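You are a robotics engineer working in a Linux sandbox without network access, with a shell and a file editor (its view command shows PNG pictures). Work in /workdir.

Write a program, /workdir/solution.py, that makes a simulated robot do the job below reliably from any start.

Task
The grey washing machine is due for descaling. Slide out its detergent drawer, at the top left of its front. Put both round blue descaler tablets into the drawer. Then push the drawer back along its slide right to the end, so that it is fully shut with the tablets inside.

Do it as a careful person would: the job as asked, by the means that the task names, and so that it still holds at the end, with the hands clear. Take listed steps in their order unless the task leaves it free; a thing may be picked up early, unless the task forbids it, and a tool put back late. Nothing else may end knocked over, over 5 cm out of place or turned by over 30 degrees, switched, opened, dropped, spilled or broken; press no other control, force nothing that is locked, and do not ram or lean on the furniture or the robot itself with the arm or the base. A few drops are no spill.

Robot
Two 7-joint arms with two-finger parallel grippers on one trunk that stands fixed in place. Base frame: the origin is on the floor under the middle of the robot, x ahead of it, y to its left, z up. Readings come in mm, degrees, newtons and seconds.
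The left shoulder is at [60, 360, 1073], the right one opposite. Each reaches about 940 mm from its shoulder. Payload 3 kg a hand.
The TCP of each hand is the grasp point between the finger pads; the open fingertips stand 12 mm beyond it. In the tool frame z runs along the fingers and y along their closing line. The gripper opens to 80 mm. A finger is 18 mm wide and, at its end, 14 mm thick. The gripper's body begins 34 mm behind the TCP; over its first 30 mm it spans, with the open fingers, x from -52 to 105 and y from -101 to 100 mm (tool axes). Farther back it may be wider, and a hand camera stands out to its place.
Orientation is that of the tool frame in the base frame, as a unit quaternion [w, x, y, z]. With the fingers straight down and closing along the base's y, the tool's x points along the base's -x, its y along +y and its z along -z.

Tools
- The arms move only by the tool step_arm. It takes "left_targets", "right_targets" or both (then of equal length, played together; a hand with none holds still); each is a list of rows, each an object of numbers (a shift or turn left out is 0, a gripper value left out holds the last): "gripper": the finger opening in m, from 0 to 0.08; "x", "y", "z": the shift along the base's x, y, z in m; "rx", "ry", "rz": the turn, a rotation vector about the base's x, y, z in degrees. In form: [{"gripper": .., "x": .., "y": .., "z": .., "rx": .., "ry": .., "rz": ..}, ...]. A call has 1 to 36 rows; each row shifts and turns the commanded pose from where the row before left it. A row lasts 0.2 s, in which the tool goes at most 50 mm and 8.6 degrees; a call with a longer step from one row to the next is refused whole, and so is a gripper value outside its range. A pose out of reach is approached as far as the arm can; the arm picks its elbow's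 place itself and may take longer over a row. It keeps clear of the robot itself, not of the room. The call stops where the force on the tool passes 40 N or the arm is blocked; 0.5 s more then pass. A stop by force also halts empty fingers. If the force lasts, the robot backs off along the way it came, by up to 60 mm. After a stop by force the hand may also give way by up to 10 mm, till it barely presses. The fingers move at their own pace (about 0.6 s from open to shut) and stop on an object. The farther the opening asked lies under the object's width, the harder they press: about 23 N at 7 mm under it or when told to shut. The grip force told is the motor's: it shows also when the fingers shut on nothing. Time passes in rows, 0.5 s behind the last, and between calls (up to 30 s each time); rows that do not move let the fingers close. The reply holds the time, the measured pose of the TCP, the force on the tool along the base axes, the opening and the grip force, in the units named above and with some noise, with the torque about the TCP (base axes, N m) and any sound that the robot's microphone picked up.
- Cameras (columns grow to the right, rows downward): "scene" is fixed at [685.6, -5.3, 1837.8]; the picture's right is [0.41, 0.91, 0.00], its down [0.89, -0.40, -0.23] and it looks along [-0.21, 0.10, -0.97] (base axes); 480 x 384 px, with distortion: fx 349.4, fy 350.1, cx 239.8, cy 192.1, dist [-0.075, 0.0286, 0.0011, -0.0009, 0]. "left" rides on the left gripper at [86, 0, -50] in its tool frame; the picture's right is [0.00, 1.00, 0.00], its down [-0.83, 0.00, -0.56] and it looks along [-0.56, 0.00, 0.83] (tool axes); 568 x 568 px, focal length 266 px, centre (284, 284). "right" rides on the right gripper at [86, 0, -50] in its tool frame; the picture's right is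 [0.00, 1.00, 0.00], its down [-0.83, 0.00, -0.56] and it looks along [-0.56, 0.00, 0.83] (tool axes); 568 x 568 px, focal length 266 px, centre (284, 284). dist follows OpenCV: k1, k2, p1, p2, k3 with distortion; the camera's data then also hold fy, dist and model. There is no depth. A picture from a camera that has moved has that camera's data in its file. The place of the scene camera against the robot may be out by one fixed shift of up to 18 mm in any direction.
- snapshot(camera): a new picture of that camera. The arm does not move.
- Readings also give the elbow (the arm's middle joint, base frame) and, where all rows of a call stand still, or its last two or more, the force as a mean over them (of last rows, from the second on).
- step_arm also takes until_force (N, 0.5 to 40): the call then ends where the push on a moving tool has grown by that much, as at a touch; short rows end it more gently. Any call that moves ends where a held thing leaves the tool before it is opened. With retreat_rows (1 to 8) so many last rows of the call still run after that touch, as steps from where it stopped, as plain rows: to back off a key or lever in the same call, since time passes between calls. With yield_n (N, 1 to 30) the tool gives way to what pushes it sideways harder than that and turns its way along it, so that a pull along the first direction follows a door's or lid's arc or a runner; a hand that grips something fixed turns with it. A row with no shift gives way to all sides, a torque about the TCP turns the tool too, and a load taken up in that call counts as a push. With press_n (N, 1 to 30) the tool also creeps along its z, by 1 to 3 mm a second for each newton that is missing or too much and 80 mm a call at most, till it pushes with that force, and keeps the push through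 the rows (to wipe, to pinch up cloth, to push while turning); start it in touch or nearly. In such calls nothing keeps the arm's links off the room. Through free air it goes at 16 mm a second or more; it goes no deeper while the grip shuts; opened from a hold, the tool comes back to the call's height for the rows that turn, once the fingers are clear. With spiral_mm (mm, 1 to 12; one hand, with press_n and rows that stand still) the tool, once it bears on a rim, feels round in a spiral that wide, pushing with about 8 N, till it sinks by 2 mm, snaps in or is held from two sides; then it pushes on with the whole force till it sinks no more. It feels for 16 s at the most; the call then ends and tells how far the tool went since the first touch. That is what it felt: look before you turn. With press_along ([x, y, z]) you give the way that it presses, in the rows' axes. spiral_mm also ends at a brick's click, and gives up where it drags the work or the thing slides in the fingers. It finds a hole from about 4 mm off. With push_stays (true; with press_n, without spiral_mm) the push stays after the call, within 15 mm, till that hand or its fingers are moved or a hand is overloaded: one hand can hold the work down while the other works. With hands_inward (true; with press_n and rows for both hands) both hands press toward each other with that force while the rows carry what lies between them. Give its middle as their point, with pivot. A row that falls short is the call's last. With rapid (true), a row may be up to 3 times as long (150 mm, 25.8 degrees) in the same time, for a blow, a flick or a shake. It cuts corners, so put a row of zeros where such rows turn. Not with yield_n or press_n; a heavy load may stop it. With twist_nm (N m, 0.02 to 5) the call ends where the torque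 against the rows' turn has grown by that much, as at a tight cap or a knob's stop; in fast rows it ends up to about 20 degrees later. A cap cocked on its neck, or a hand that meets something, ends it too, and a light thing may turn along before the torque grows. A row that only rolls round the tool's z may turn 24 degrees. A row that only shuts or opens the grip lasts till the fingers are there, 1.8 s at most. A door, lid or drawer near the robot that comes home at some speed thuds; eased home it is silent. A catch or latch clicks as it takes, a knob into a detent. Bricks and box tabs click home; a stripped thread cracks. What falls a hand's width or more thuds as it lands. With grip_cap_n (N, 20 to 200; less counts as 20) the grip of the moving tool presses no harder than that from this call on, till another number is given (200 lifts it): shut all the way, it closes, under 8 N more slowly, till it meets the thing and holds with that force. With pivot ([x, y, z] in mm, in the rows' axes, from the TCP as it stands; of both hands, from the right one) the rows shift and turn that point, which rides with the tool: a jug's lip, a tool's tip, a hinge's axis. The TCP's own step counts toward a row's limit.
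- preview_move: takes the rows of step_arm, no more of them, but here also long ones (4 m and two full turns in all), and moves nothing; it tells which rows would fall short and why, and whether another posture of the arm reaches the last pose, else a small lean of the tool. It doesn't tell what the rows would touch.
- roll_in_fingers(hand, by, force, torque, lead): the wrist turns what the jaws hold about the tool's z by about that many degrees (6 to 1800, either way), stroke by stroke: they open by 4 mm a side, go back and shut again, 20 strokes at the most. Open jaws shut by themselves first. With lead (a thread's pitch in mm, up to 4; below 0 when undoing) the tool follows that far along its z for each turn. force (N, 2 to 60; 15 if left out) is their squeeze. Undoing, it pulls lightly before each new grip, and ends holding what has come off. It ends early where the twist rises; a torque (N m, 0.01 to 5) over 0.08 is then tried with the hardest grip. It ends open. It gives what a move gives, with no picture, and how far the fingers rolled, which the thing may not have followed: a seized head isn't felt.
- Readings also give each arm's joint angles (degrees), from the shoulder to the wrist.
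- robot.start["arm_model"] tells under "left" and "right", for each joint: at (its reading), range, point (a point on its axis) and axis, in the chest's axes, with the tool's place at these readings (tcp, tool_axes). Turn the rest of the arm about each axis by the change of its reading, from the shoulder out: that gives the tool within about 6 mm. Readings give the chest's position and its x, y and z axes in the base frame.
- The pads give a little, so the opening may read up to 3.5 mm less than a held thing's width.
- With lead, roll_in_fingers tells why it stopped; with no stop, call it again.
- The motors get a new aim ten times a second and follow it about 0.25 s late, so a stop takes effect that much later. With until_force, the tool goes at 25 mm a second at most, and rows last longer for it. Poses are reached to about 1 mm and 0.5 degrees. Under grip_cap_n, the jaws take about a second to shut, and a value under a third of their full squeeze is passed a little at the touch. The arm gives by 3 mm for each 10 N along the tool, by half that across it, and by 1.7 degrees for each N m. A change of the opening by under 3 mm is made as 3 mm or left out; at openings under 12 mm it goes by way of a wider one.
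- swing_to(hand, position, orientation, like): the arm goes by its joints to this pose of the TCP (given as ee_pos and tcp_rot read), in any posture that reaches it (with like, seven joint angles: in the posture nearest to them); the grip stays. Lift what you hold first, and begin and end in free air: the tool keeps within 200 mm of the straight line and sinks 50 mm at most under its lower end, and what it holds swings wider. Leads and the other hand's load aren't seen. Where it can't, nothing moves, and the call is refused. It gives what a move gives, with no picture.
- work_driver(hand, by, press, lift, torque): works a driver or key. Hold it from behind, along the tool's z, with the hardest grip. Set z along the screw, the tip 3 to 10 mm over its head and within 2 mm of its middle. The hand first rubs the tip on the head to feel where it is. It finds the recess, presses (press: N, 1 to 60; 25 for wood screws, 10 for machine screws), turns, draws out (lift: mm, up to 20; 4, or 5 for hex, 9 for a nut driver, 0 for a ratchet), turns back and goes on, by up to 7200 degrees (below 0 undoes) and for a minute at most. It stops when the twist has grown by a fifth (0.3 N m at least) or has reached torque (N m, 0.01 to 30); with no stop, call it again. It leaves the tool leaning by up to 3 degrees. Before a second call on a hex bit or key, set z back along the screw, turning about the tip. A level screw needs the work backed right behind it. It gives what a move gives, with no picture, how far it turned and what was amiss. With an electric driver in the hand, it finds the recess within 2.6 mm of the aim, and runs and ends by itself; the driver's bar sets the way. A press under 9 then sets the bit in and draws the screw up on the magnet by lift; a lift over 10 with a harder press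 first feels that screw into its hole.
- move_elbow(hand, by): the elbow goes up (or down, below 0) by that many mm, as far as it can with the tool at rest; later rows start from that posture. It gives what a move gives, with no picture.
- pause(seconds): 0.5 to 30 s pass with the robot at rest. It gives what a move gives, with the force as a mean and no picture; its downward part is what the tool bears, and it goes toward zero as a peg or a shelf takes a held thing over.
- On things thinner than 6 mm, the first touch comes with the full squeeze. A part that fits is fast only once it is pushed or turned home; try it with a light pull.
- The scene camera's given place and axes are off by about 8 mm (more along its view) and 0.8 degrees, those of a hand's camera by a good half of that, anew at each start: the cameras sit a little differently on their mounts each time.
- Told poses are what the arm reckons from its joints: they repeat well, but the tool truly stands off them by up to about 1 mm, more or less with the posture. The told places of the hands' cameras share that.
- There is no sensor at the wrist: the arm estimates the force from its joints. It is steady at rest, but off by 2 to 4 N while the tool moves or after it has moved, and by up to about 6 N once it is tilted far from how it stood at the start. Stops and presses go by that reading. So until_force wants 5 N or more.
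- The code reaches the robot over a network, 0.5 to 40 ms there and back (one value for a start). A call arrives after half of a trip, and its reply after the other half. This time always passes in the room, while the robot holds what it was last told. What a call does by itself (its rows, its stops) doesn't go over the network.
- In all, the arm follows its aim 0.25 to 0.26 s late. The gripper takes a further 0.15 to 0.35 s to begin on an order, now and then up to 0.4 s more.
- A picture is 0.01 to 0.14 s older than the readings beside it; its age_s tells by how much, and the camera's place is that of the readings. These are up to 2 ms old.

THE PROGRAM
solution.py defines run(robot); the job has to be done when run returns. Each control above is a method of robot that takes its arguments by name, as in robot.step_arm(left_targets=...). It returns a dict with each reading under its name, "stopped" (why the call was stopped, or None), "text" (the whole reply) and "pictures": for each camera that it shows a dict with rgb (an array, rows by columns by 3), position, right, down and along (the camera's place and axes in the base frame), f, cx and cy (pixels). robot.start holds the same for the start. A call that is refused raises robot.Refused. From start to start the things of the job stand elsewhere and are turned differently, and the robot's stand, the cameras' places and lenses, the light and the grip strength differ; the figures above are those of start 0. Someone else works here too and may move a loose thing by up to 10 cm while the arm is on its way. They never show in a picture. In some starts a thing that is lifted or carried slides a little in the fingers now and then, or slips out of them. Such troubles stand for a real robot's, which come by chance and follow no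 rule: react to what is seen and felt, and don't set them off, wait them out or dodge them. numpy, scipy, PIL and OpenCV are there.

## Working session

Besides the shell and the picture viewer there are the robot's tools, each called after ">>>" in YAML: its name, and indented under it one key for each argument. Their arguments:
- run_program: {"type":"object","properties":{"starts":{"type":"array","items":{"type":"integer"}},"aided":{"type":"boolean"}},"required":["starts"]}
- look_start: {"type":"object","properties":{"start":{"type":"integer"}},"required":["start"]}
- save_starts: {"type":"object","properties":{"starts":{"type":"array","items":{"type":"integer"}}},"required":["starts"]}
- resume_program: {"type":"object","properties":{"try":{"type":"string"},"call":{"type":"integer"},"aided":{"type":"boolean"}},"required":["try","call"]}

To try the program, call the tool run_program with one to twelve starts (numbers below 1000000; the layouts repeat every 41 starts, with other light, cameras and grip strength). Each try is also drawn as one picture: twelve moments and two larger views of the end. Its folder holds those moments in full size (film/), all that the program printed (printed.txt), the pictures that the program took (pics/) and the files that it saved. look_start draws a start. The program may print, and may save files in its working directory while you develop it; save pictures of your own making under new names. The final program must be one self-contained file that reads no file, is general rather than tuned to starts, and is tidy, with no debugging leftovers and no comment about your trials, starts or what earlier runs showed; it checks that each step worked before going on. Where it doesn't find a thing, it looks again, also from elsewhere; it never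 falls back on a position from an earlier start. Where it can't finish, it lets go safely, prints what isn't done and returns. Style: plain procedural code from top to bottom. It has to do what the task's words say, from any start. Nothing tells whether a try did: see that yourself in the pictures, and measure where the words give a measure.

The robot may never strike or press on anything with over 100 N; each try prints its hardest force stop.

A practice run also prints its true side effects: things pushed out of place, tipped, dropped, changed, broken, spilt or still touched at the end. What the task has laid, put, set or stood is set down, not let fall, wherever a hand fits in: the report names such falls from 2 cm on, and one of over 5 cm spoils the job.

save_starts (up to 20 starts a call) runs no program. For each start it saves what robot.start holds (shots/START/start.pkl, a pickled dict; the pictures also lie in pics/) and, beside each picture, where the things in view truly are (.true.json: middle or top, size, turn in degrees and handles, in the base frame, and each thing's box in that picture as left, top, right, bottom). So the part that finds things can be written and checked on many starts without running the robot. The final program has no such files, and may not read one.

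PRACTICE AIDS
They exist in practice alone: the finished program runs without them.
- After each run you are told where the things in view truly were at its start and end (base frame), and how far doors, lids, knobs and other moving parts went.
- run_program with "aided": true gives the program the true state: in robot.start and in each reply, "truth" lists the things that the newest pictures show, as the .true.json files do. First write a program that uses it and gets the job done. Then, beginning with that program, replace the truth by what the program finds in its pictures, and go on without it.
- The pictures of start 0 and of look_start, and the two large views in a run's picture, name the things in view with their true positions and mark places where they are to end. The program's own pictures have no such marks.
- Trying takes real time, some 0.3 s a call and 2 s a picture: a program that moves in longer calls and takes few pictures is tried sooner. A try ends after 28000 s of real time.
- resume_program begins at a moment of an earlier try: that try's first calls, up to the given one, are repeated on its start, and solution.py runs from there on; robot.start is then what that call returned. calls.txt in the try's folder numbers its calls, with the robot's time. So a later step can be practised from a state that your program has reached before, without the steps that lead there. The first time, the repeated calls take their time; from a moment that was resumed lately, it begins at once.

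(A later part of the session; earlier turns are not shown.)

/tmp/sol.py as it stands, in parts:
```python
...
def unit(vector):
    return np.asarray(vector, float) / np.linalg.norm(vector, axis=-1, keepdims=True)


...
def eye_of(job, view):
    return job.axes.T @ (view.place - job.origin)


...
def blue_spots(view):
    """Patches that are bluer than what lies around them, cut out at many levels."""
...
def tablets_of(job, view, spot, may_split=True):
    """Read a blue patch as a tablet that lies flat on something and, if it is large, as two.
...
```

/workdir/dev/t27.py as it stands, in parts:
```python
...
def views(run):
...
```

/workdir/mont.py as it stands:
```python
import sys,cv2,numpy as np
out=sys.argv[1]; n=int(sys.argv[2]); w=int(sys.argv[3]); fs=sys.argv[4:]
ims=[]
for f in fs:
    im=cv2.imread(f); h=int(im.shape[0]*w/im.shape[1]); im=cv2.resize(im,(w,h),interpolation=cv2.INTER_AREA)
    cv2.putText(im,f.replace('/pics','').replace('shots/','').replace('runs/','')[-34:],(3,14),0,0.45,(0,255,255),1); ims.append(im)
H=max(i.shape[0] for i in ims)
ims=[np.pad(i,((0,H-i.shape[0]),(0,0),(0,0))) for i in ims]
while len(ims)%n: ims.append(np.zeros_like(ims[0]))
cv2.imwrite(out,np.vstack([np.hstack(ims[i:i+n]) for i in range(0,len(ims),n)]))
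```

View /workdir/v/m109.png

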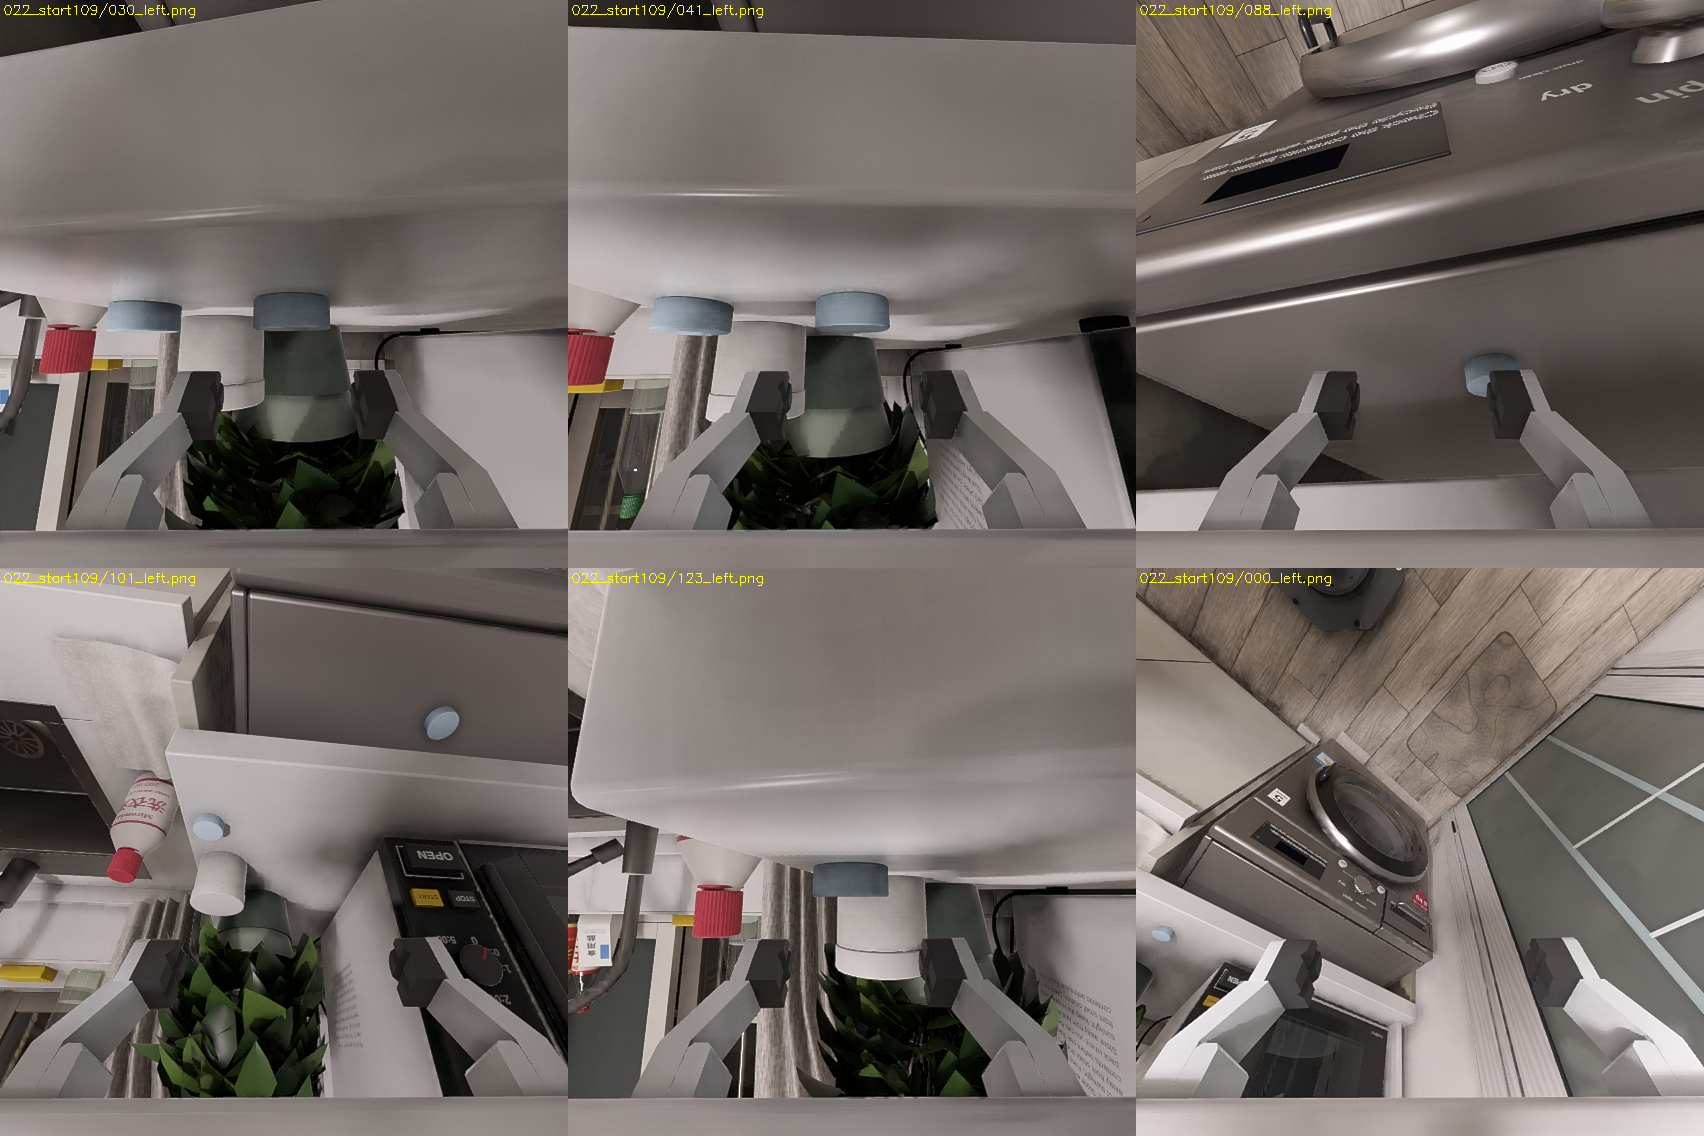

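```bash
cd /workdir; python mont.py v/m109b.png 3 568 runs/022_start109/pics/{114,131,133,140,152,170}_left.png; grep -n "note_tablets\|carry_plans\|drag_plans" runs/022_start109/trace.txt | tail -n +61; cat dev/tools2.py dev/t28.py
```

```text
244:  [carry_plans 4.8s] right 8 cost 84 y-21 t-21 l0 > y17 t-21 l0 [  99.5 -253.2  880.7]
260:  [note_tablets 0.1s] frame [912.2 261.2] -44.68 shelf[ 237.  -519.9]0.91
274:  [note_tablets 0.1s] frame [912.2 261.2] -44.68 machine[ 102.5 -253.3]0.93 machine[ 146.7 -274. ]0.92
275:  [carry_plans 9.7s] left 8 cost 192 y7 t-24 l0 > y8 t-5 l10 [-72.9  11.3 777. ]
276:  [carry_plans 0.3s] right none
288:  [note_tablets 0.1s] frame [913. 261.] -44.76 
302:  [note_tablets 0.1s] frame [912.3 261.1] -44.67 machine[ 101.3 -254.2]0.95 machine[ 148.1 -275.3]0.95
303:  [carry_plans 9.4s] left 8 cost 174 y-6 t-13 l0 > y1 t-6 l3 [-70.6   9.  776. ]
304:  [carry_plans 0.3s] right none
315:  [note_tablets 0.1s] frame [912.1 261.2] -44.64 machine[ 148.1 -275.3]0.95
317:  [carry_plans 3.2s] left 8 cost 228 y-180 t36 l0 > y2 t-3 l10 [-60.4  13.6 776. ]
318:  [carry_plans 0.3s] right none
329:  [note_tablets 0.0s] frame [912.1 261.2] -44.64 
337:  [note_tablets 0.1s] frame [912.1 261.2] -44.64 machine[ 103.9 -252.1]0.86
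343:  [note_tablets 0.1s] frame [912.1 261. ] -44.65 machine[ 105.1 -250.8]0.93
349:  [note_tablets 0.1s] frame [912.5 260.9] -44.70 machine[ 105.1 -250.8]0.93
355:  [note_tablets 0.1s] frame [912.4 260.9] -44.68 machine[ 105.1 -250.8]0.93
361:  [note_tablets 0.0s] frame [912.4 260.9] -44.69 machine[ 105.1 -250.8]0.93
362:  [carry_plans 7.8s] left 8 cost 176 y19 t-18 l0 > y-9 t1 l9 [-69.   -5.7 771. ]
363:  [carry_plans 0.3s] right none
375:  [note_tablets 0.1s] frame [912.4 260.9] -44.69 machine[  98.6 -253.1]0.87
389:  [note_tablets 0.0s] frame [912.4 260.9] -44.69 tray[-68.4  -1.6]0.93
398:  [note_tablets 0.0s] frame [912.4 260.9] -44.69 tray[-68.4  -1.6]0.93
404:  [note_tablets 0.1s] frame [912.5 260.9] -44.70 machine[ 150.3 -272.4]0.98 tray[-68.4  -1.6]0.93
405:  [carry_plans 3.0s] left 7 cost 260 y-177 t42 l0 > y0 t-8 l1 [-44.5 -19.7 782. ]
406:  [carry_plans 0.4s] right none
415:  [note_tablets 0.0s] frame [912.8 260.8] -44.75 tray[-68.4  -1.6]0.93
423:  [note_tablets 0.1s] frame [912.7 260.8] -44.73 tray[-68.4  -1.6]0.93
430:  [note_tablets 0.1s] frame [912.7 260.8] -44.73 machine[ 151.8 -271.6]0.92 tray[-68.4  -1.6]0.93
431:  [carry_plans 3.0s] left 8 cost 292 y-176 t42 l0 > y-4 t-6 l-0 [-48.8 -14.3 778. ]
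432:  [carry_plans 0.4s] right none
440:  [note_tablets 0.0s] frame [912.7 260.8] -44.73 tray[-68.4  -1.6]0.93
448:  [note_tablets 0.1s] frame [912.7 260.8] -44.73 tray[-68.2  -3.1]0.93
454:  [note_tablets 0.1s] frame [912.7 260.8] -44.73 machine[ 151.2 -272.5]0.95 tray[-68.6  -2.6]0.92
455:  [carry_plans 2.9s] left 8 cost 288 y179 t39 l0 > y-3 t-7 l7 [-48.6  -9.  780. ]
456:  [carry_plans 0.3s] right none
463:  [note_tablets 0.0s] frame [912.7 260.8] -44.73 tray[-68.6  -2.6]0.92
471:  [note_tablets 0.1s] frame [912.7 260.8] -44.73 machine[ 149.9 -274.2]0.94 tray[-68.9  -1.8]0.79
472:  [carry_plans 2.9s] left 5 cost 273 y175 t46 l0 > y-10 t-10 l3 [-46.2 -20.4 783. ]
473:  [carry_plans 0.3s] right none
480:  [note_tablets 0.0s] frame [912.7 260.8] -44.73 tray[-68.9  -1.8]0.79
488:  [note_tablets 0.1s] frame [912.7 260.7] -44.74 machine[ 150.2 -274. ]0.92 tray[-68.9  -1.8]0.79
489:  [carry_plans 2.9s] left 7 cost 301 y-177 t47 l0 > y-5 t-2 l10 [-55.7  -5.8 774. ]
490:  [carry_plans 0.3s] right none
497:  [note_tablets 0.0s] frame [912.7 260.7] -44.74 tray[-68.9  -1.8]0.79
exec(open('/workdir/dev/tools.py').read())
_unit=unit
for f in sorted(glob.glob('/workdir/dev/p[0-9]_*.py')): exec(compile(open(f).read(),f,'exec'))
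def fakejob(s,pulled=0.0):
    st=ld(f'/workdir/shots/{s}/start.pkl'); O,A=truthW(s)
    job=SimpleNamespace(robot=SimpleNamespace(start=st),now=dict(st),pulled=pulled,tablets=[],matches=[],rests={},released=[],rng=np.random.default_rng(0))
    set_frame(job,O,np.degrees(np.arctan2(A[1,0],A[0,0]))); return job
def startviews(s,pulled=0.0):
    job=fakejob(s,pulled); st=job.now; M=ld('/workdir/dev/mounts.pkl'); job.mounts={h:M[s,h] for h in OTHER}
    return job,{c:(hand_view(job,c,st['pictures'][c],st) if c!='scene' else view_of(st['pictures'][c])) for c in ('right','left','scene')}
def tabs(job,s): return [SimpleNamespace(middle=job.axes.T@(t['centre']-job.origin),support='shelf') for t in truthT(s) if t['name']=='descaler tablet']
def yt(a): return f'y{np.degrees(np.arctan2(-a[0,1],a[1,1])):.0f} t{np.degrees(np.arcsin(a[2,0])):.0f}'
exec(open('dev/tools2.py').read())
import sys
np.set_printoptions(precision=0,suppress=True,linewidth=200)
def choose(job,tablet):
    scene = altered(job, tablets=[t for t in job.tablets if t is not tablet])
    got=[]
    global take_up
    keep=take_up; steps={}
    take_up=lambda job,plans: min(plans,key=lambda p:p.cost) if plans else None
    G=globals(); c,d=G['carry'],G['drag']
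    G['carry']=lambda j,p,t: got.append(('carry',p)); G['drag']=lambda j,p,t: got.append(('drag',p))
    try: advance(job,tablet)
    finally: take_up=keep; G['carry'],G['drag']=c,d
    return got[0] if got else (None,None)
def chain(job):
    out=''; fails=0
    for _ in range(12):
        loose=[t for t in job.tablets if t.support!='tray']
        if not loose: return out+' OK'
        for t in sorted(loose,key=lambda t:t.middle[0]):
            kind,p=choose(job,t)
            if not kind: out+=f' none{t.middle[:2]}'; fails+=1; continue
            if kind=='drag': t.middle=t.middle+(p.course['drawn'].places-p.course['touch'].places)[p.number]; out+=f' drag{p.hand[0]}{p.cost:.0f}'
            else:
                low=p.course['low'].places[p.number]
                if low[0]<35: t.middle=np.append(low[:2],737.5); t.support='tray'; out+=f' drop{p.hand[0]}{p.cost:.0f}/z{low[2]:.0f}'
                else: t.middle=np.append(low[:2],871.5); t.support='machine'; out+=f' relay{p.hand[0]}{p.cost:.0f}'
            break
        if fails>5: break
    return out+' FAILED'
if __name__=='__main__':
  for n in range(int(sys.argv[1]),int(sys.argv[2]),int(sys.argv[3])):
    s=n%41; rng=np.random.default_rng(n); job=fakejob(s,158); job.rests={h:rest_posture(job,h) for h in OTHER}; job.rng=rng
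    job.tablets=tabs(job,s); t=job.tablets[rng.integers(2)]; o=[x for x in job.tablets if x is not t][0]; was=t.middle.copy()
    while True:
        a=rng.uniform(0,6.283); m=was+rng.uniform(50,100)*np.array([np.cos(a),np.sin(a),0])
        if m[0]>172 and m[1]>-535 and np.linalg.norm(m-o.middle)>42 and ball_gaps((m+10*UP)[None,None],np.array([16.]),[FURNITURE[k] for k in('microwave','air freshener','plant pot')])[0]>10: break
    t.middle=m; t0=time.time()
    print(n,s,was[:2],'->',m[:2],o.middle[:2],chain(job),f'{time.time()-t0:.0f}s',flush=True)
```

View /workdir/v/m109b.png

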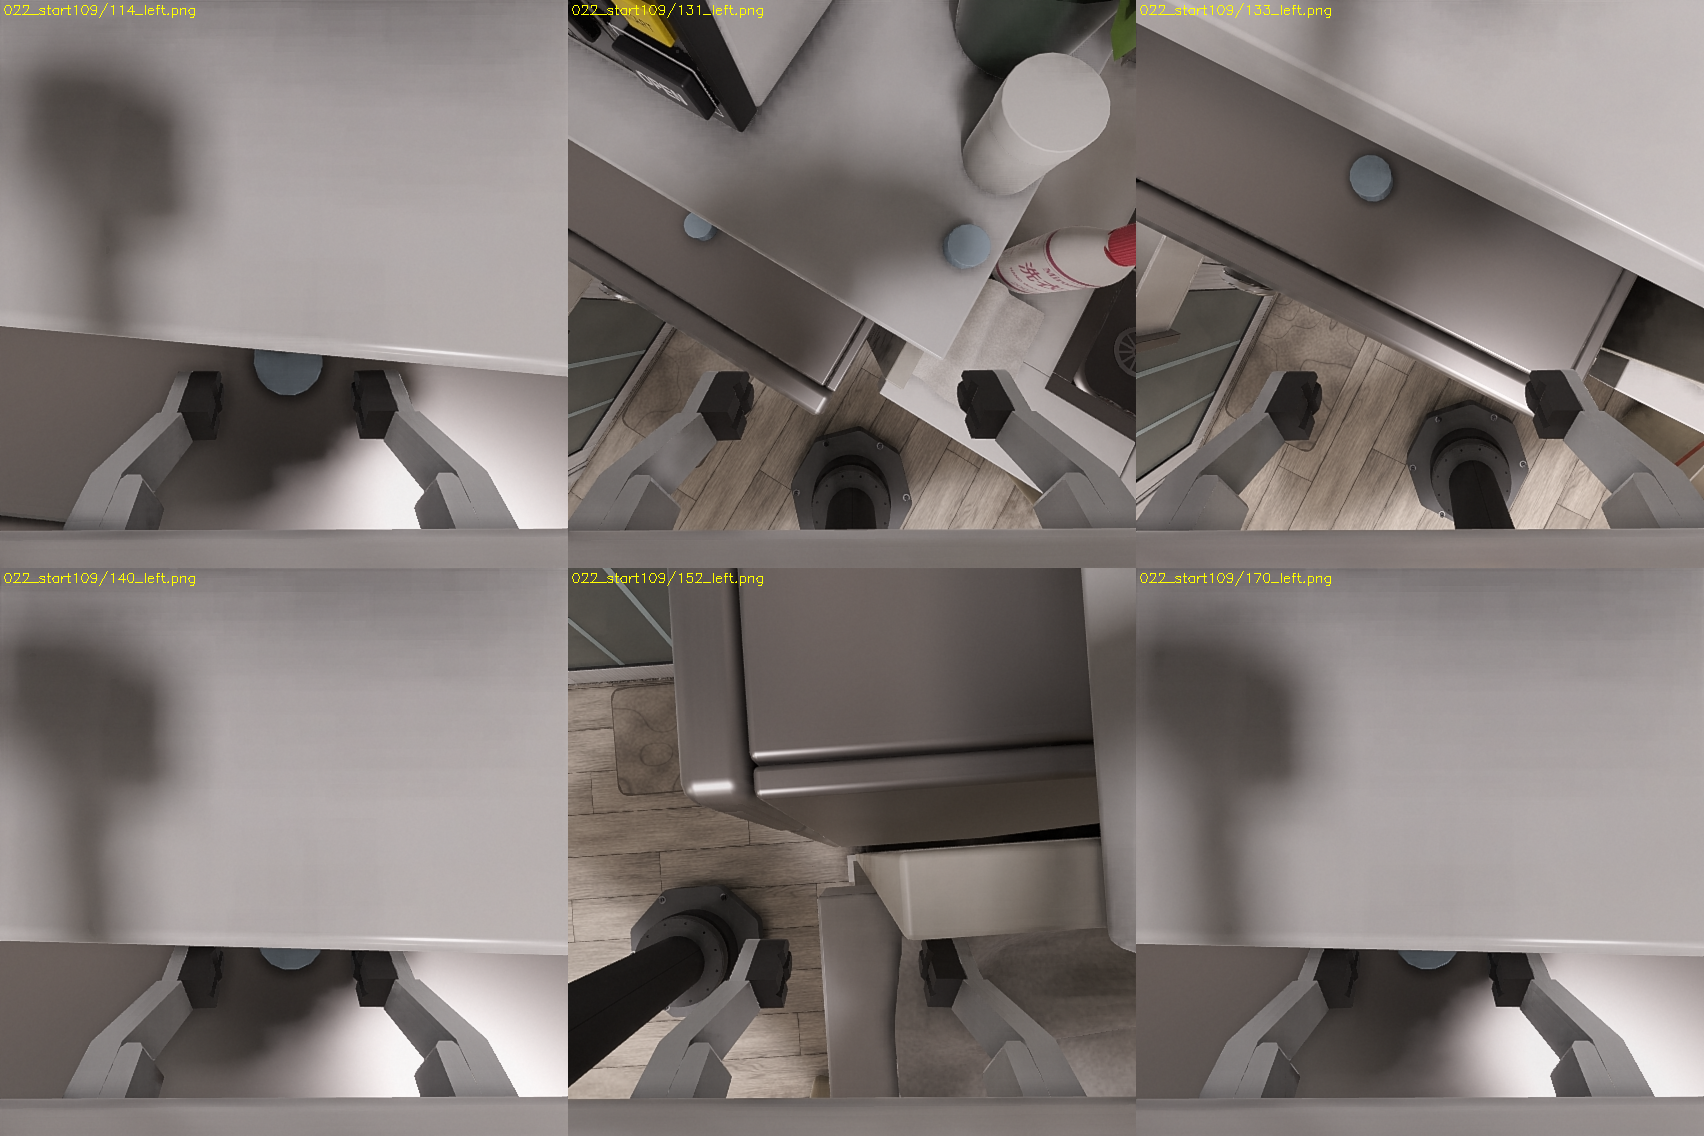

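```bash
cd /workdir; export OMP_NUM_THREADS=1 OPENBLAS_NUM_THREADS=1; python mont.py v/m109c.png 3 568 runs/022_start109/pics/{211,229,240}_left.png; cat > dev/t30.py <<'EOF'
import sys; argv=sys.argv[1:]; sys.argv=sys.argv[:1]
exec(open('dev/t27.py').read())
np.set_printoptions(precision=0,suppress=True,linewidth=200)
rows=[]
for run in argv:
    for job,view,f,prev in views(run):
        rgb = cv2.GaussianBlur(view.rgb.astype(np.float32), (0, 0), 1) + 20
        blue = np.log(rgb[..., 2] / rgb[..., 0]); usable=(view.free > 0) & (rgb.mean(2) > 60); med=np.median(blue[usable]); body=np.median(blue[540:])
        found=[(t,spot) for spot in blue_spots(view) for t in tablets_of(job,view,spot) if t.fit>(0.5 if t.support=='tray' else 0.7)]
        kept=[]
        for t,spot in sorted(found,key=lambda x:-x[0].fit):
            if all(np.linalg.norm(t.middle-k.middle)>22 for k in kept):
                kept.append(t); core=spot.astype(np.uint8); r=[cv2.dilate(core,np.ones((s,s),np.uint8)) for s in (5,13)]
                i=np.median(blue[spot]); o=np.median(blue[r[1]>r[0]]); e=eye_of(job,view)
                rows.append((f[5:],t.support,t.middle[:2],t.fit,i-med,i-o,i-body,unit(e-t.middle)[2],spot.sum(),rgb[spot].mean()-20))
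pickle.dump(rows,open('/tmp/rows.pkl','wb'))
print(len(rows))
for r in sorted(rows,key=lambda r:r[4])[:45]: print('%s %s %s fit %.2f med %.2f out %.2f body %.2f el %.2f n %d br %d'%r)
EOF
python dev/t30.py runs/022_* runs/016_* runs/014_* runs/017*
```

```text
Traceback (most recent call last):
  File "/workdir/dev/t30.py", line 6, in <module>
    for job,view,f,prev in views(run):
                           ~~~~~^^^^^
  File "<string>", line 9, in views
  File "<string>", line 12, in ld
FileNotFoundError: [Errno 2] No such file or directory: 'runs/017_start48/log.pkl'
```

View /workdir/v/m109c.png

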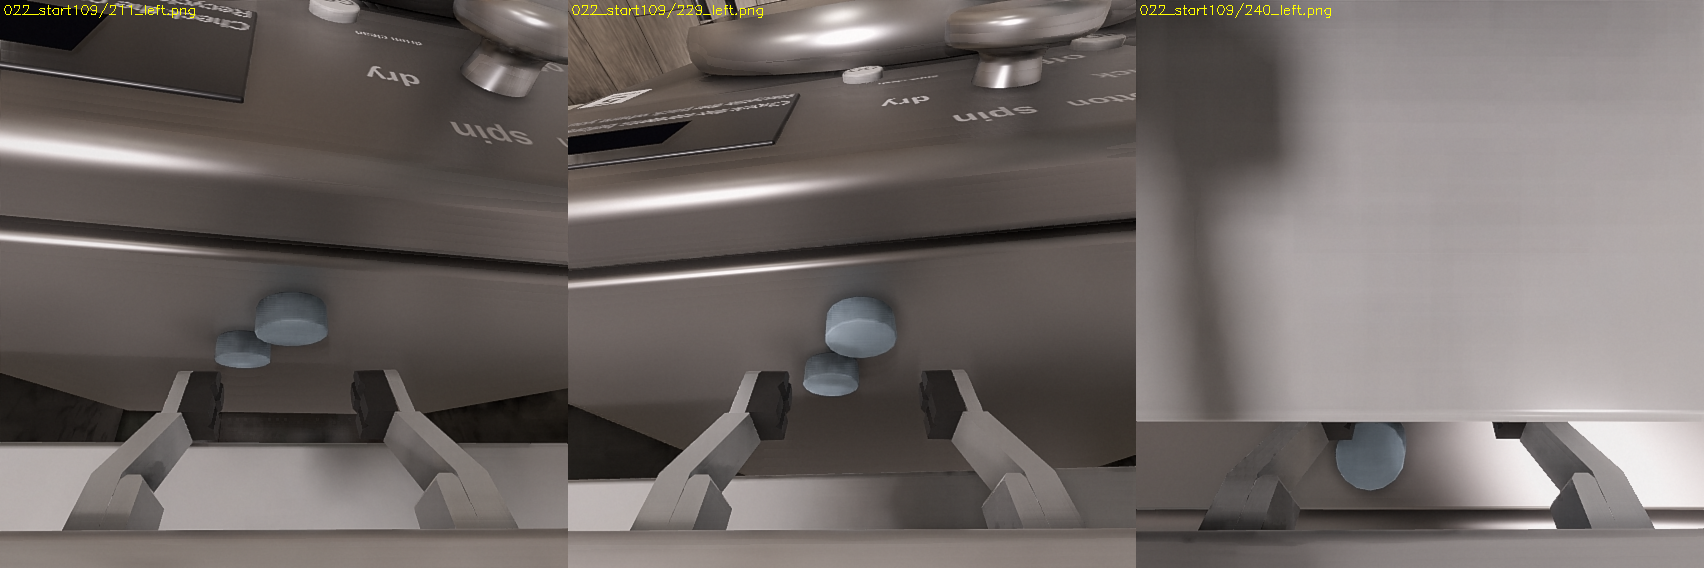

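```bash
cd /workdir; export OMP_NUM_THREADS=1 OPENBLAS_NUM_THREADS=1; python dev/t30.py runs/022_* runs/016_* runs/014_* runs/013_*
```

```text
225
022_start109/pics/244_left.png counter [ 335. -682.] fit 0.76 med -0.01 out 0.05 body 0.00 el 0.74 n 1669 br 165
022_start109/pics/297_left.png counter [ 331. -667.] fit 0.77 med -0.01 out 0.07 body 0.01 el 0.80 n 1041 br 183
022_start109/pics/311_left.png counter [ 340. -672.] fit 0.75 med -0.01 out 0.06 body 0.00 el 0.76 n 1785 br 159
016_start82/pics/120_left.png counter [ 442. -701.] fit 0.70 med 0.00 out 0.10 body -0.02 el 0.46 n 496 br 200
022_start109/pics/101_left.png counter [ 415. -703.] fit 0.71 med 0.01 out 0.06 body -0.00 el 0.56 n 686 br 161
016_start82/pics/108_right.png counter [ 374. -633.] fit 0.74 med 0.01 out 0.12 body -0.01 el 0.73 n 1298 br 188
016_start74/pics/030_left.png counter [ 509. -970.] fit 0.76 med 0.02 out 0.05 body 0.01 el 0.21 n 547 br 149
022_start104/pics/072_right.png counter [ 405. -741.] fit 0.77 med 0.03 out 0.06 body 0.01 el 0.54 n 329 br 204
022_start104/pics/072_right.png counter [ 408. -711.] fit 0.73 med 0.03 out 0.06 body 0.01 el 0.55 n 329 br 204
016_start74/pics/010_left.png tray [107. -56.] fit 0.51 med 0.03 out 0.06 body -0.03 el 0.28 n 760 br 122
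016_start74/pics/030_left.png counter [  576. -1042.] fit 0.73 med 0.03 out 0.05 body 0.02 el 0.18 n 241 br 170
022_start109/pics/313_left.png counter [ 104. -581.] fit 0.84 med 0.04 out 0.11 body 0.04 el 0.70 n 2331 br 207
022_start109/pics/313_left.png counter [ 103. -551.] fit 0.75 med 0.04 out 0.11 body 0.04 el 0.75 n 2331 br 207
022_start109/pics/133_left.png counter [ 104. -558.] fit 0.86 med 0.05 out 0.12 body 0.04 el 0.73 n 3394 br 209
022_start109/pics/133_left.png counter [ 104. -598.] fit 0.85 med 0.05 out 0.12 body 0.04 el 0.67 n 3088 br 211
022_start104/pics/072_right.png counter [ 285. -875.] fit 0.71 med 0.06 out 0.09 body 0.04 el 0.52 n 283 br 59
016_start61/pics/176_right.png tray [-79.   9.] fit 0.50 med 0.10 out 0.07 body 0.06 el 0.58 n 130 br 159
022_start100/pics/070_right.png shelf [ 227. -428.] fit 0.97 med 0.12 out 0.14 body 0.14 el 0.71 n 5290 br 176
013_start11/pics/097_left.png shelf [ 218. -536.] fit 0.94 med 0.13 out 0.10 body 0.13 el 0.73 n 1471 br 173
016_start61/pics/050_right.png shelf [ 180. -533.] fit 0.94 med 0.13 out 0.09 body 0.10 el 0.94 n 2514 br 233
016_start82/pics/108_right.png tray [-76.  28.] fit 0.64 med 0.14 out 0.14 body 0.12 el 0.53 n 222 br 119
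016_start74/pics/045_right.png shelf [ 239. -343.] fit 0.90 med 0.15 out 0.18 body 0.17 el 0.38 n 3221 br 103
016_start74/pics/063_left.png shelf [ 186. -407.] fit 0.82 med 0.16 out 0.12 body 0.15 el 0.26 n 3550 br 161
014_start41/pics/078_left.png shelf [ 254. -412.] fit 0.91 med 0.16 out 0.18 body 0.16 el 0.99 n 4294 br 106
016_start74/pics/063_left.png shelf [ 215. -510.] fit 0.84 med 0.16 out 0.12 body 0.16 el 0.17 n 3212 br 158
016_start82/pics/056_left.png shelf [ 254. -412.] fit 0.93 med 0.16 out 0.18 body 0.19 el 0.99 n 3576 br 86
016_start43/pics/097_left.png shelf [ 203. -436.] fit 0.91 med 0.16 out 0.15 body 0.16 el 0.56 n 4019 br 124
016_start48/pics/091_right.png shelf [ 193. -440.] fit 0.98 med 0.16 out 0.12 body 0.11 el 0.74 n 3590 br 180
022_start109/pics/035_left.png shelf [ 239. -517.] fit 0.94 med 0.17 out 0.12 body 0.17 el 0.62 n 851 br 166
022_start106/pics/073_left.png shelf [ 187. -494.] fit 0.96 med 0.17 out 0.12 body 0.16 el 0.71 n 1374 br 190
022_start101/pics/080_left.png shelf [ 204. -303.] fit 0.85 med 0.17 out 0.17 body 0.19 el 0.94 n 3540 br 83
022_start109/pics/244_left.png machine [ 104. -252.] fit 0.85 med 0.17 out 0.21 body 0.18 el 0.83 n 845 br 99
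016_start43/pics/081_right.png shelf [ 278. -426.] fit 0.93 med 0.17 out 0.16 body 0.19 el 0.57 n 4509 br 154
016_start61/pics/050_right.png shelf [ 196. -473.] fit 0.95 med 0.17 out 0.12 body 0.14 el 0.89 n 1517 br 222
022_start101/pics/093_left.png shelf [ 195. -437.] fit 0.96 med 0.17 out 0.13 body 0.16 el 1.00 n 1774 br 167
022_start109/pics/035_left.png shelf [ 231. -446.] fit 0.95 med 0.17 out 0.13 body 0.18 el 0.67 n 959 br 169
016_start55/pics/037_left.png shelf [ 225. -385.] fit 0.76 med 0.17 out 0.18 body 0.18 el 0.11 n 2574 br 79
022_start109/pics/220_right.png machine [ 100. -253.] fit 0.95 med 0.17 out 0.19 body 0.17 el 0.74 n 772 br 175
014_start41/pics/051_left.png shelf [ 216. -506.] fit 0.85 med 0.17 out 0.16 body 0.18 el 0.32 n 3556 br 100
014_start49/pics/032_right.png shelf [ 258. -355.] fit 0.90 med 0.17 out 0.18 body 0.17 el 0.47 n 3614 br 97
014_start49/pics/084_right.png shelf [ 265. -418.] fit 0.96 med 0.17 out 0.18 body 0.19 el 1.00 n 3627 br 85
022_start109/pics/101_left.png shelf [ 238. -519.] fit 0.93 med 0.17 out 0.12 body 0.17 el 0.65 n 749 br 164
022_start100/pics/036_right.png shelf [ 189. -511.] fit 0.98 med 0.17 out 0.11 body 0.14 el 0.78 n 5415 br 192
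016_start74/pics/050_right.png shelf [ 196. -404.] fit 0.89 med 0.17 out 0.18 body 0.18 el 0.38 n 3714 br 105
016_start82/pics/108_right.png shelf [ 201. -436.] fit 0.96 med 0.17 out 0.14 body 0.16 el 0.77 n 1735 br 168
```

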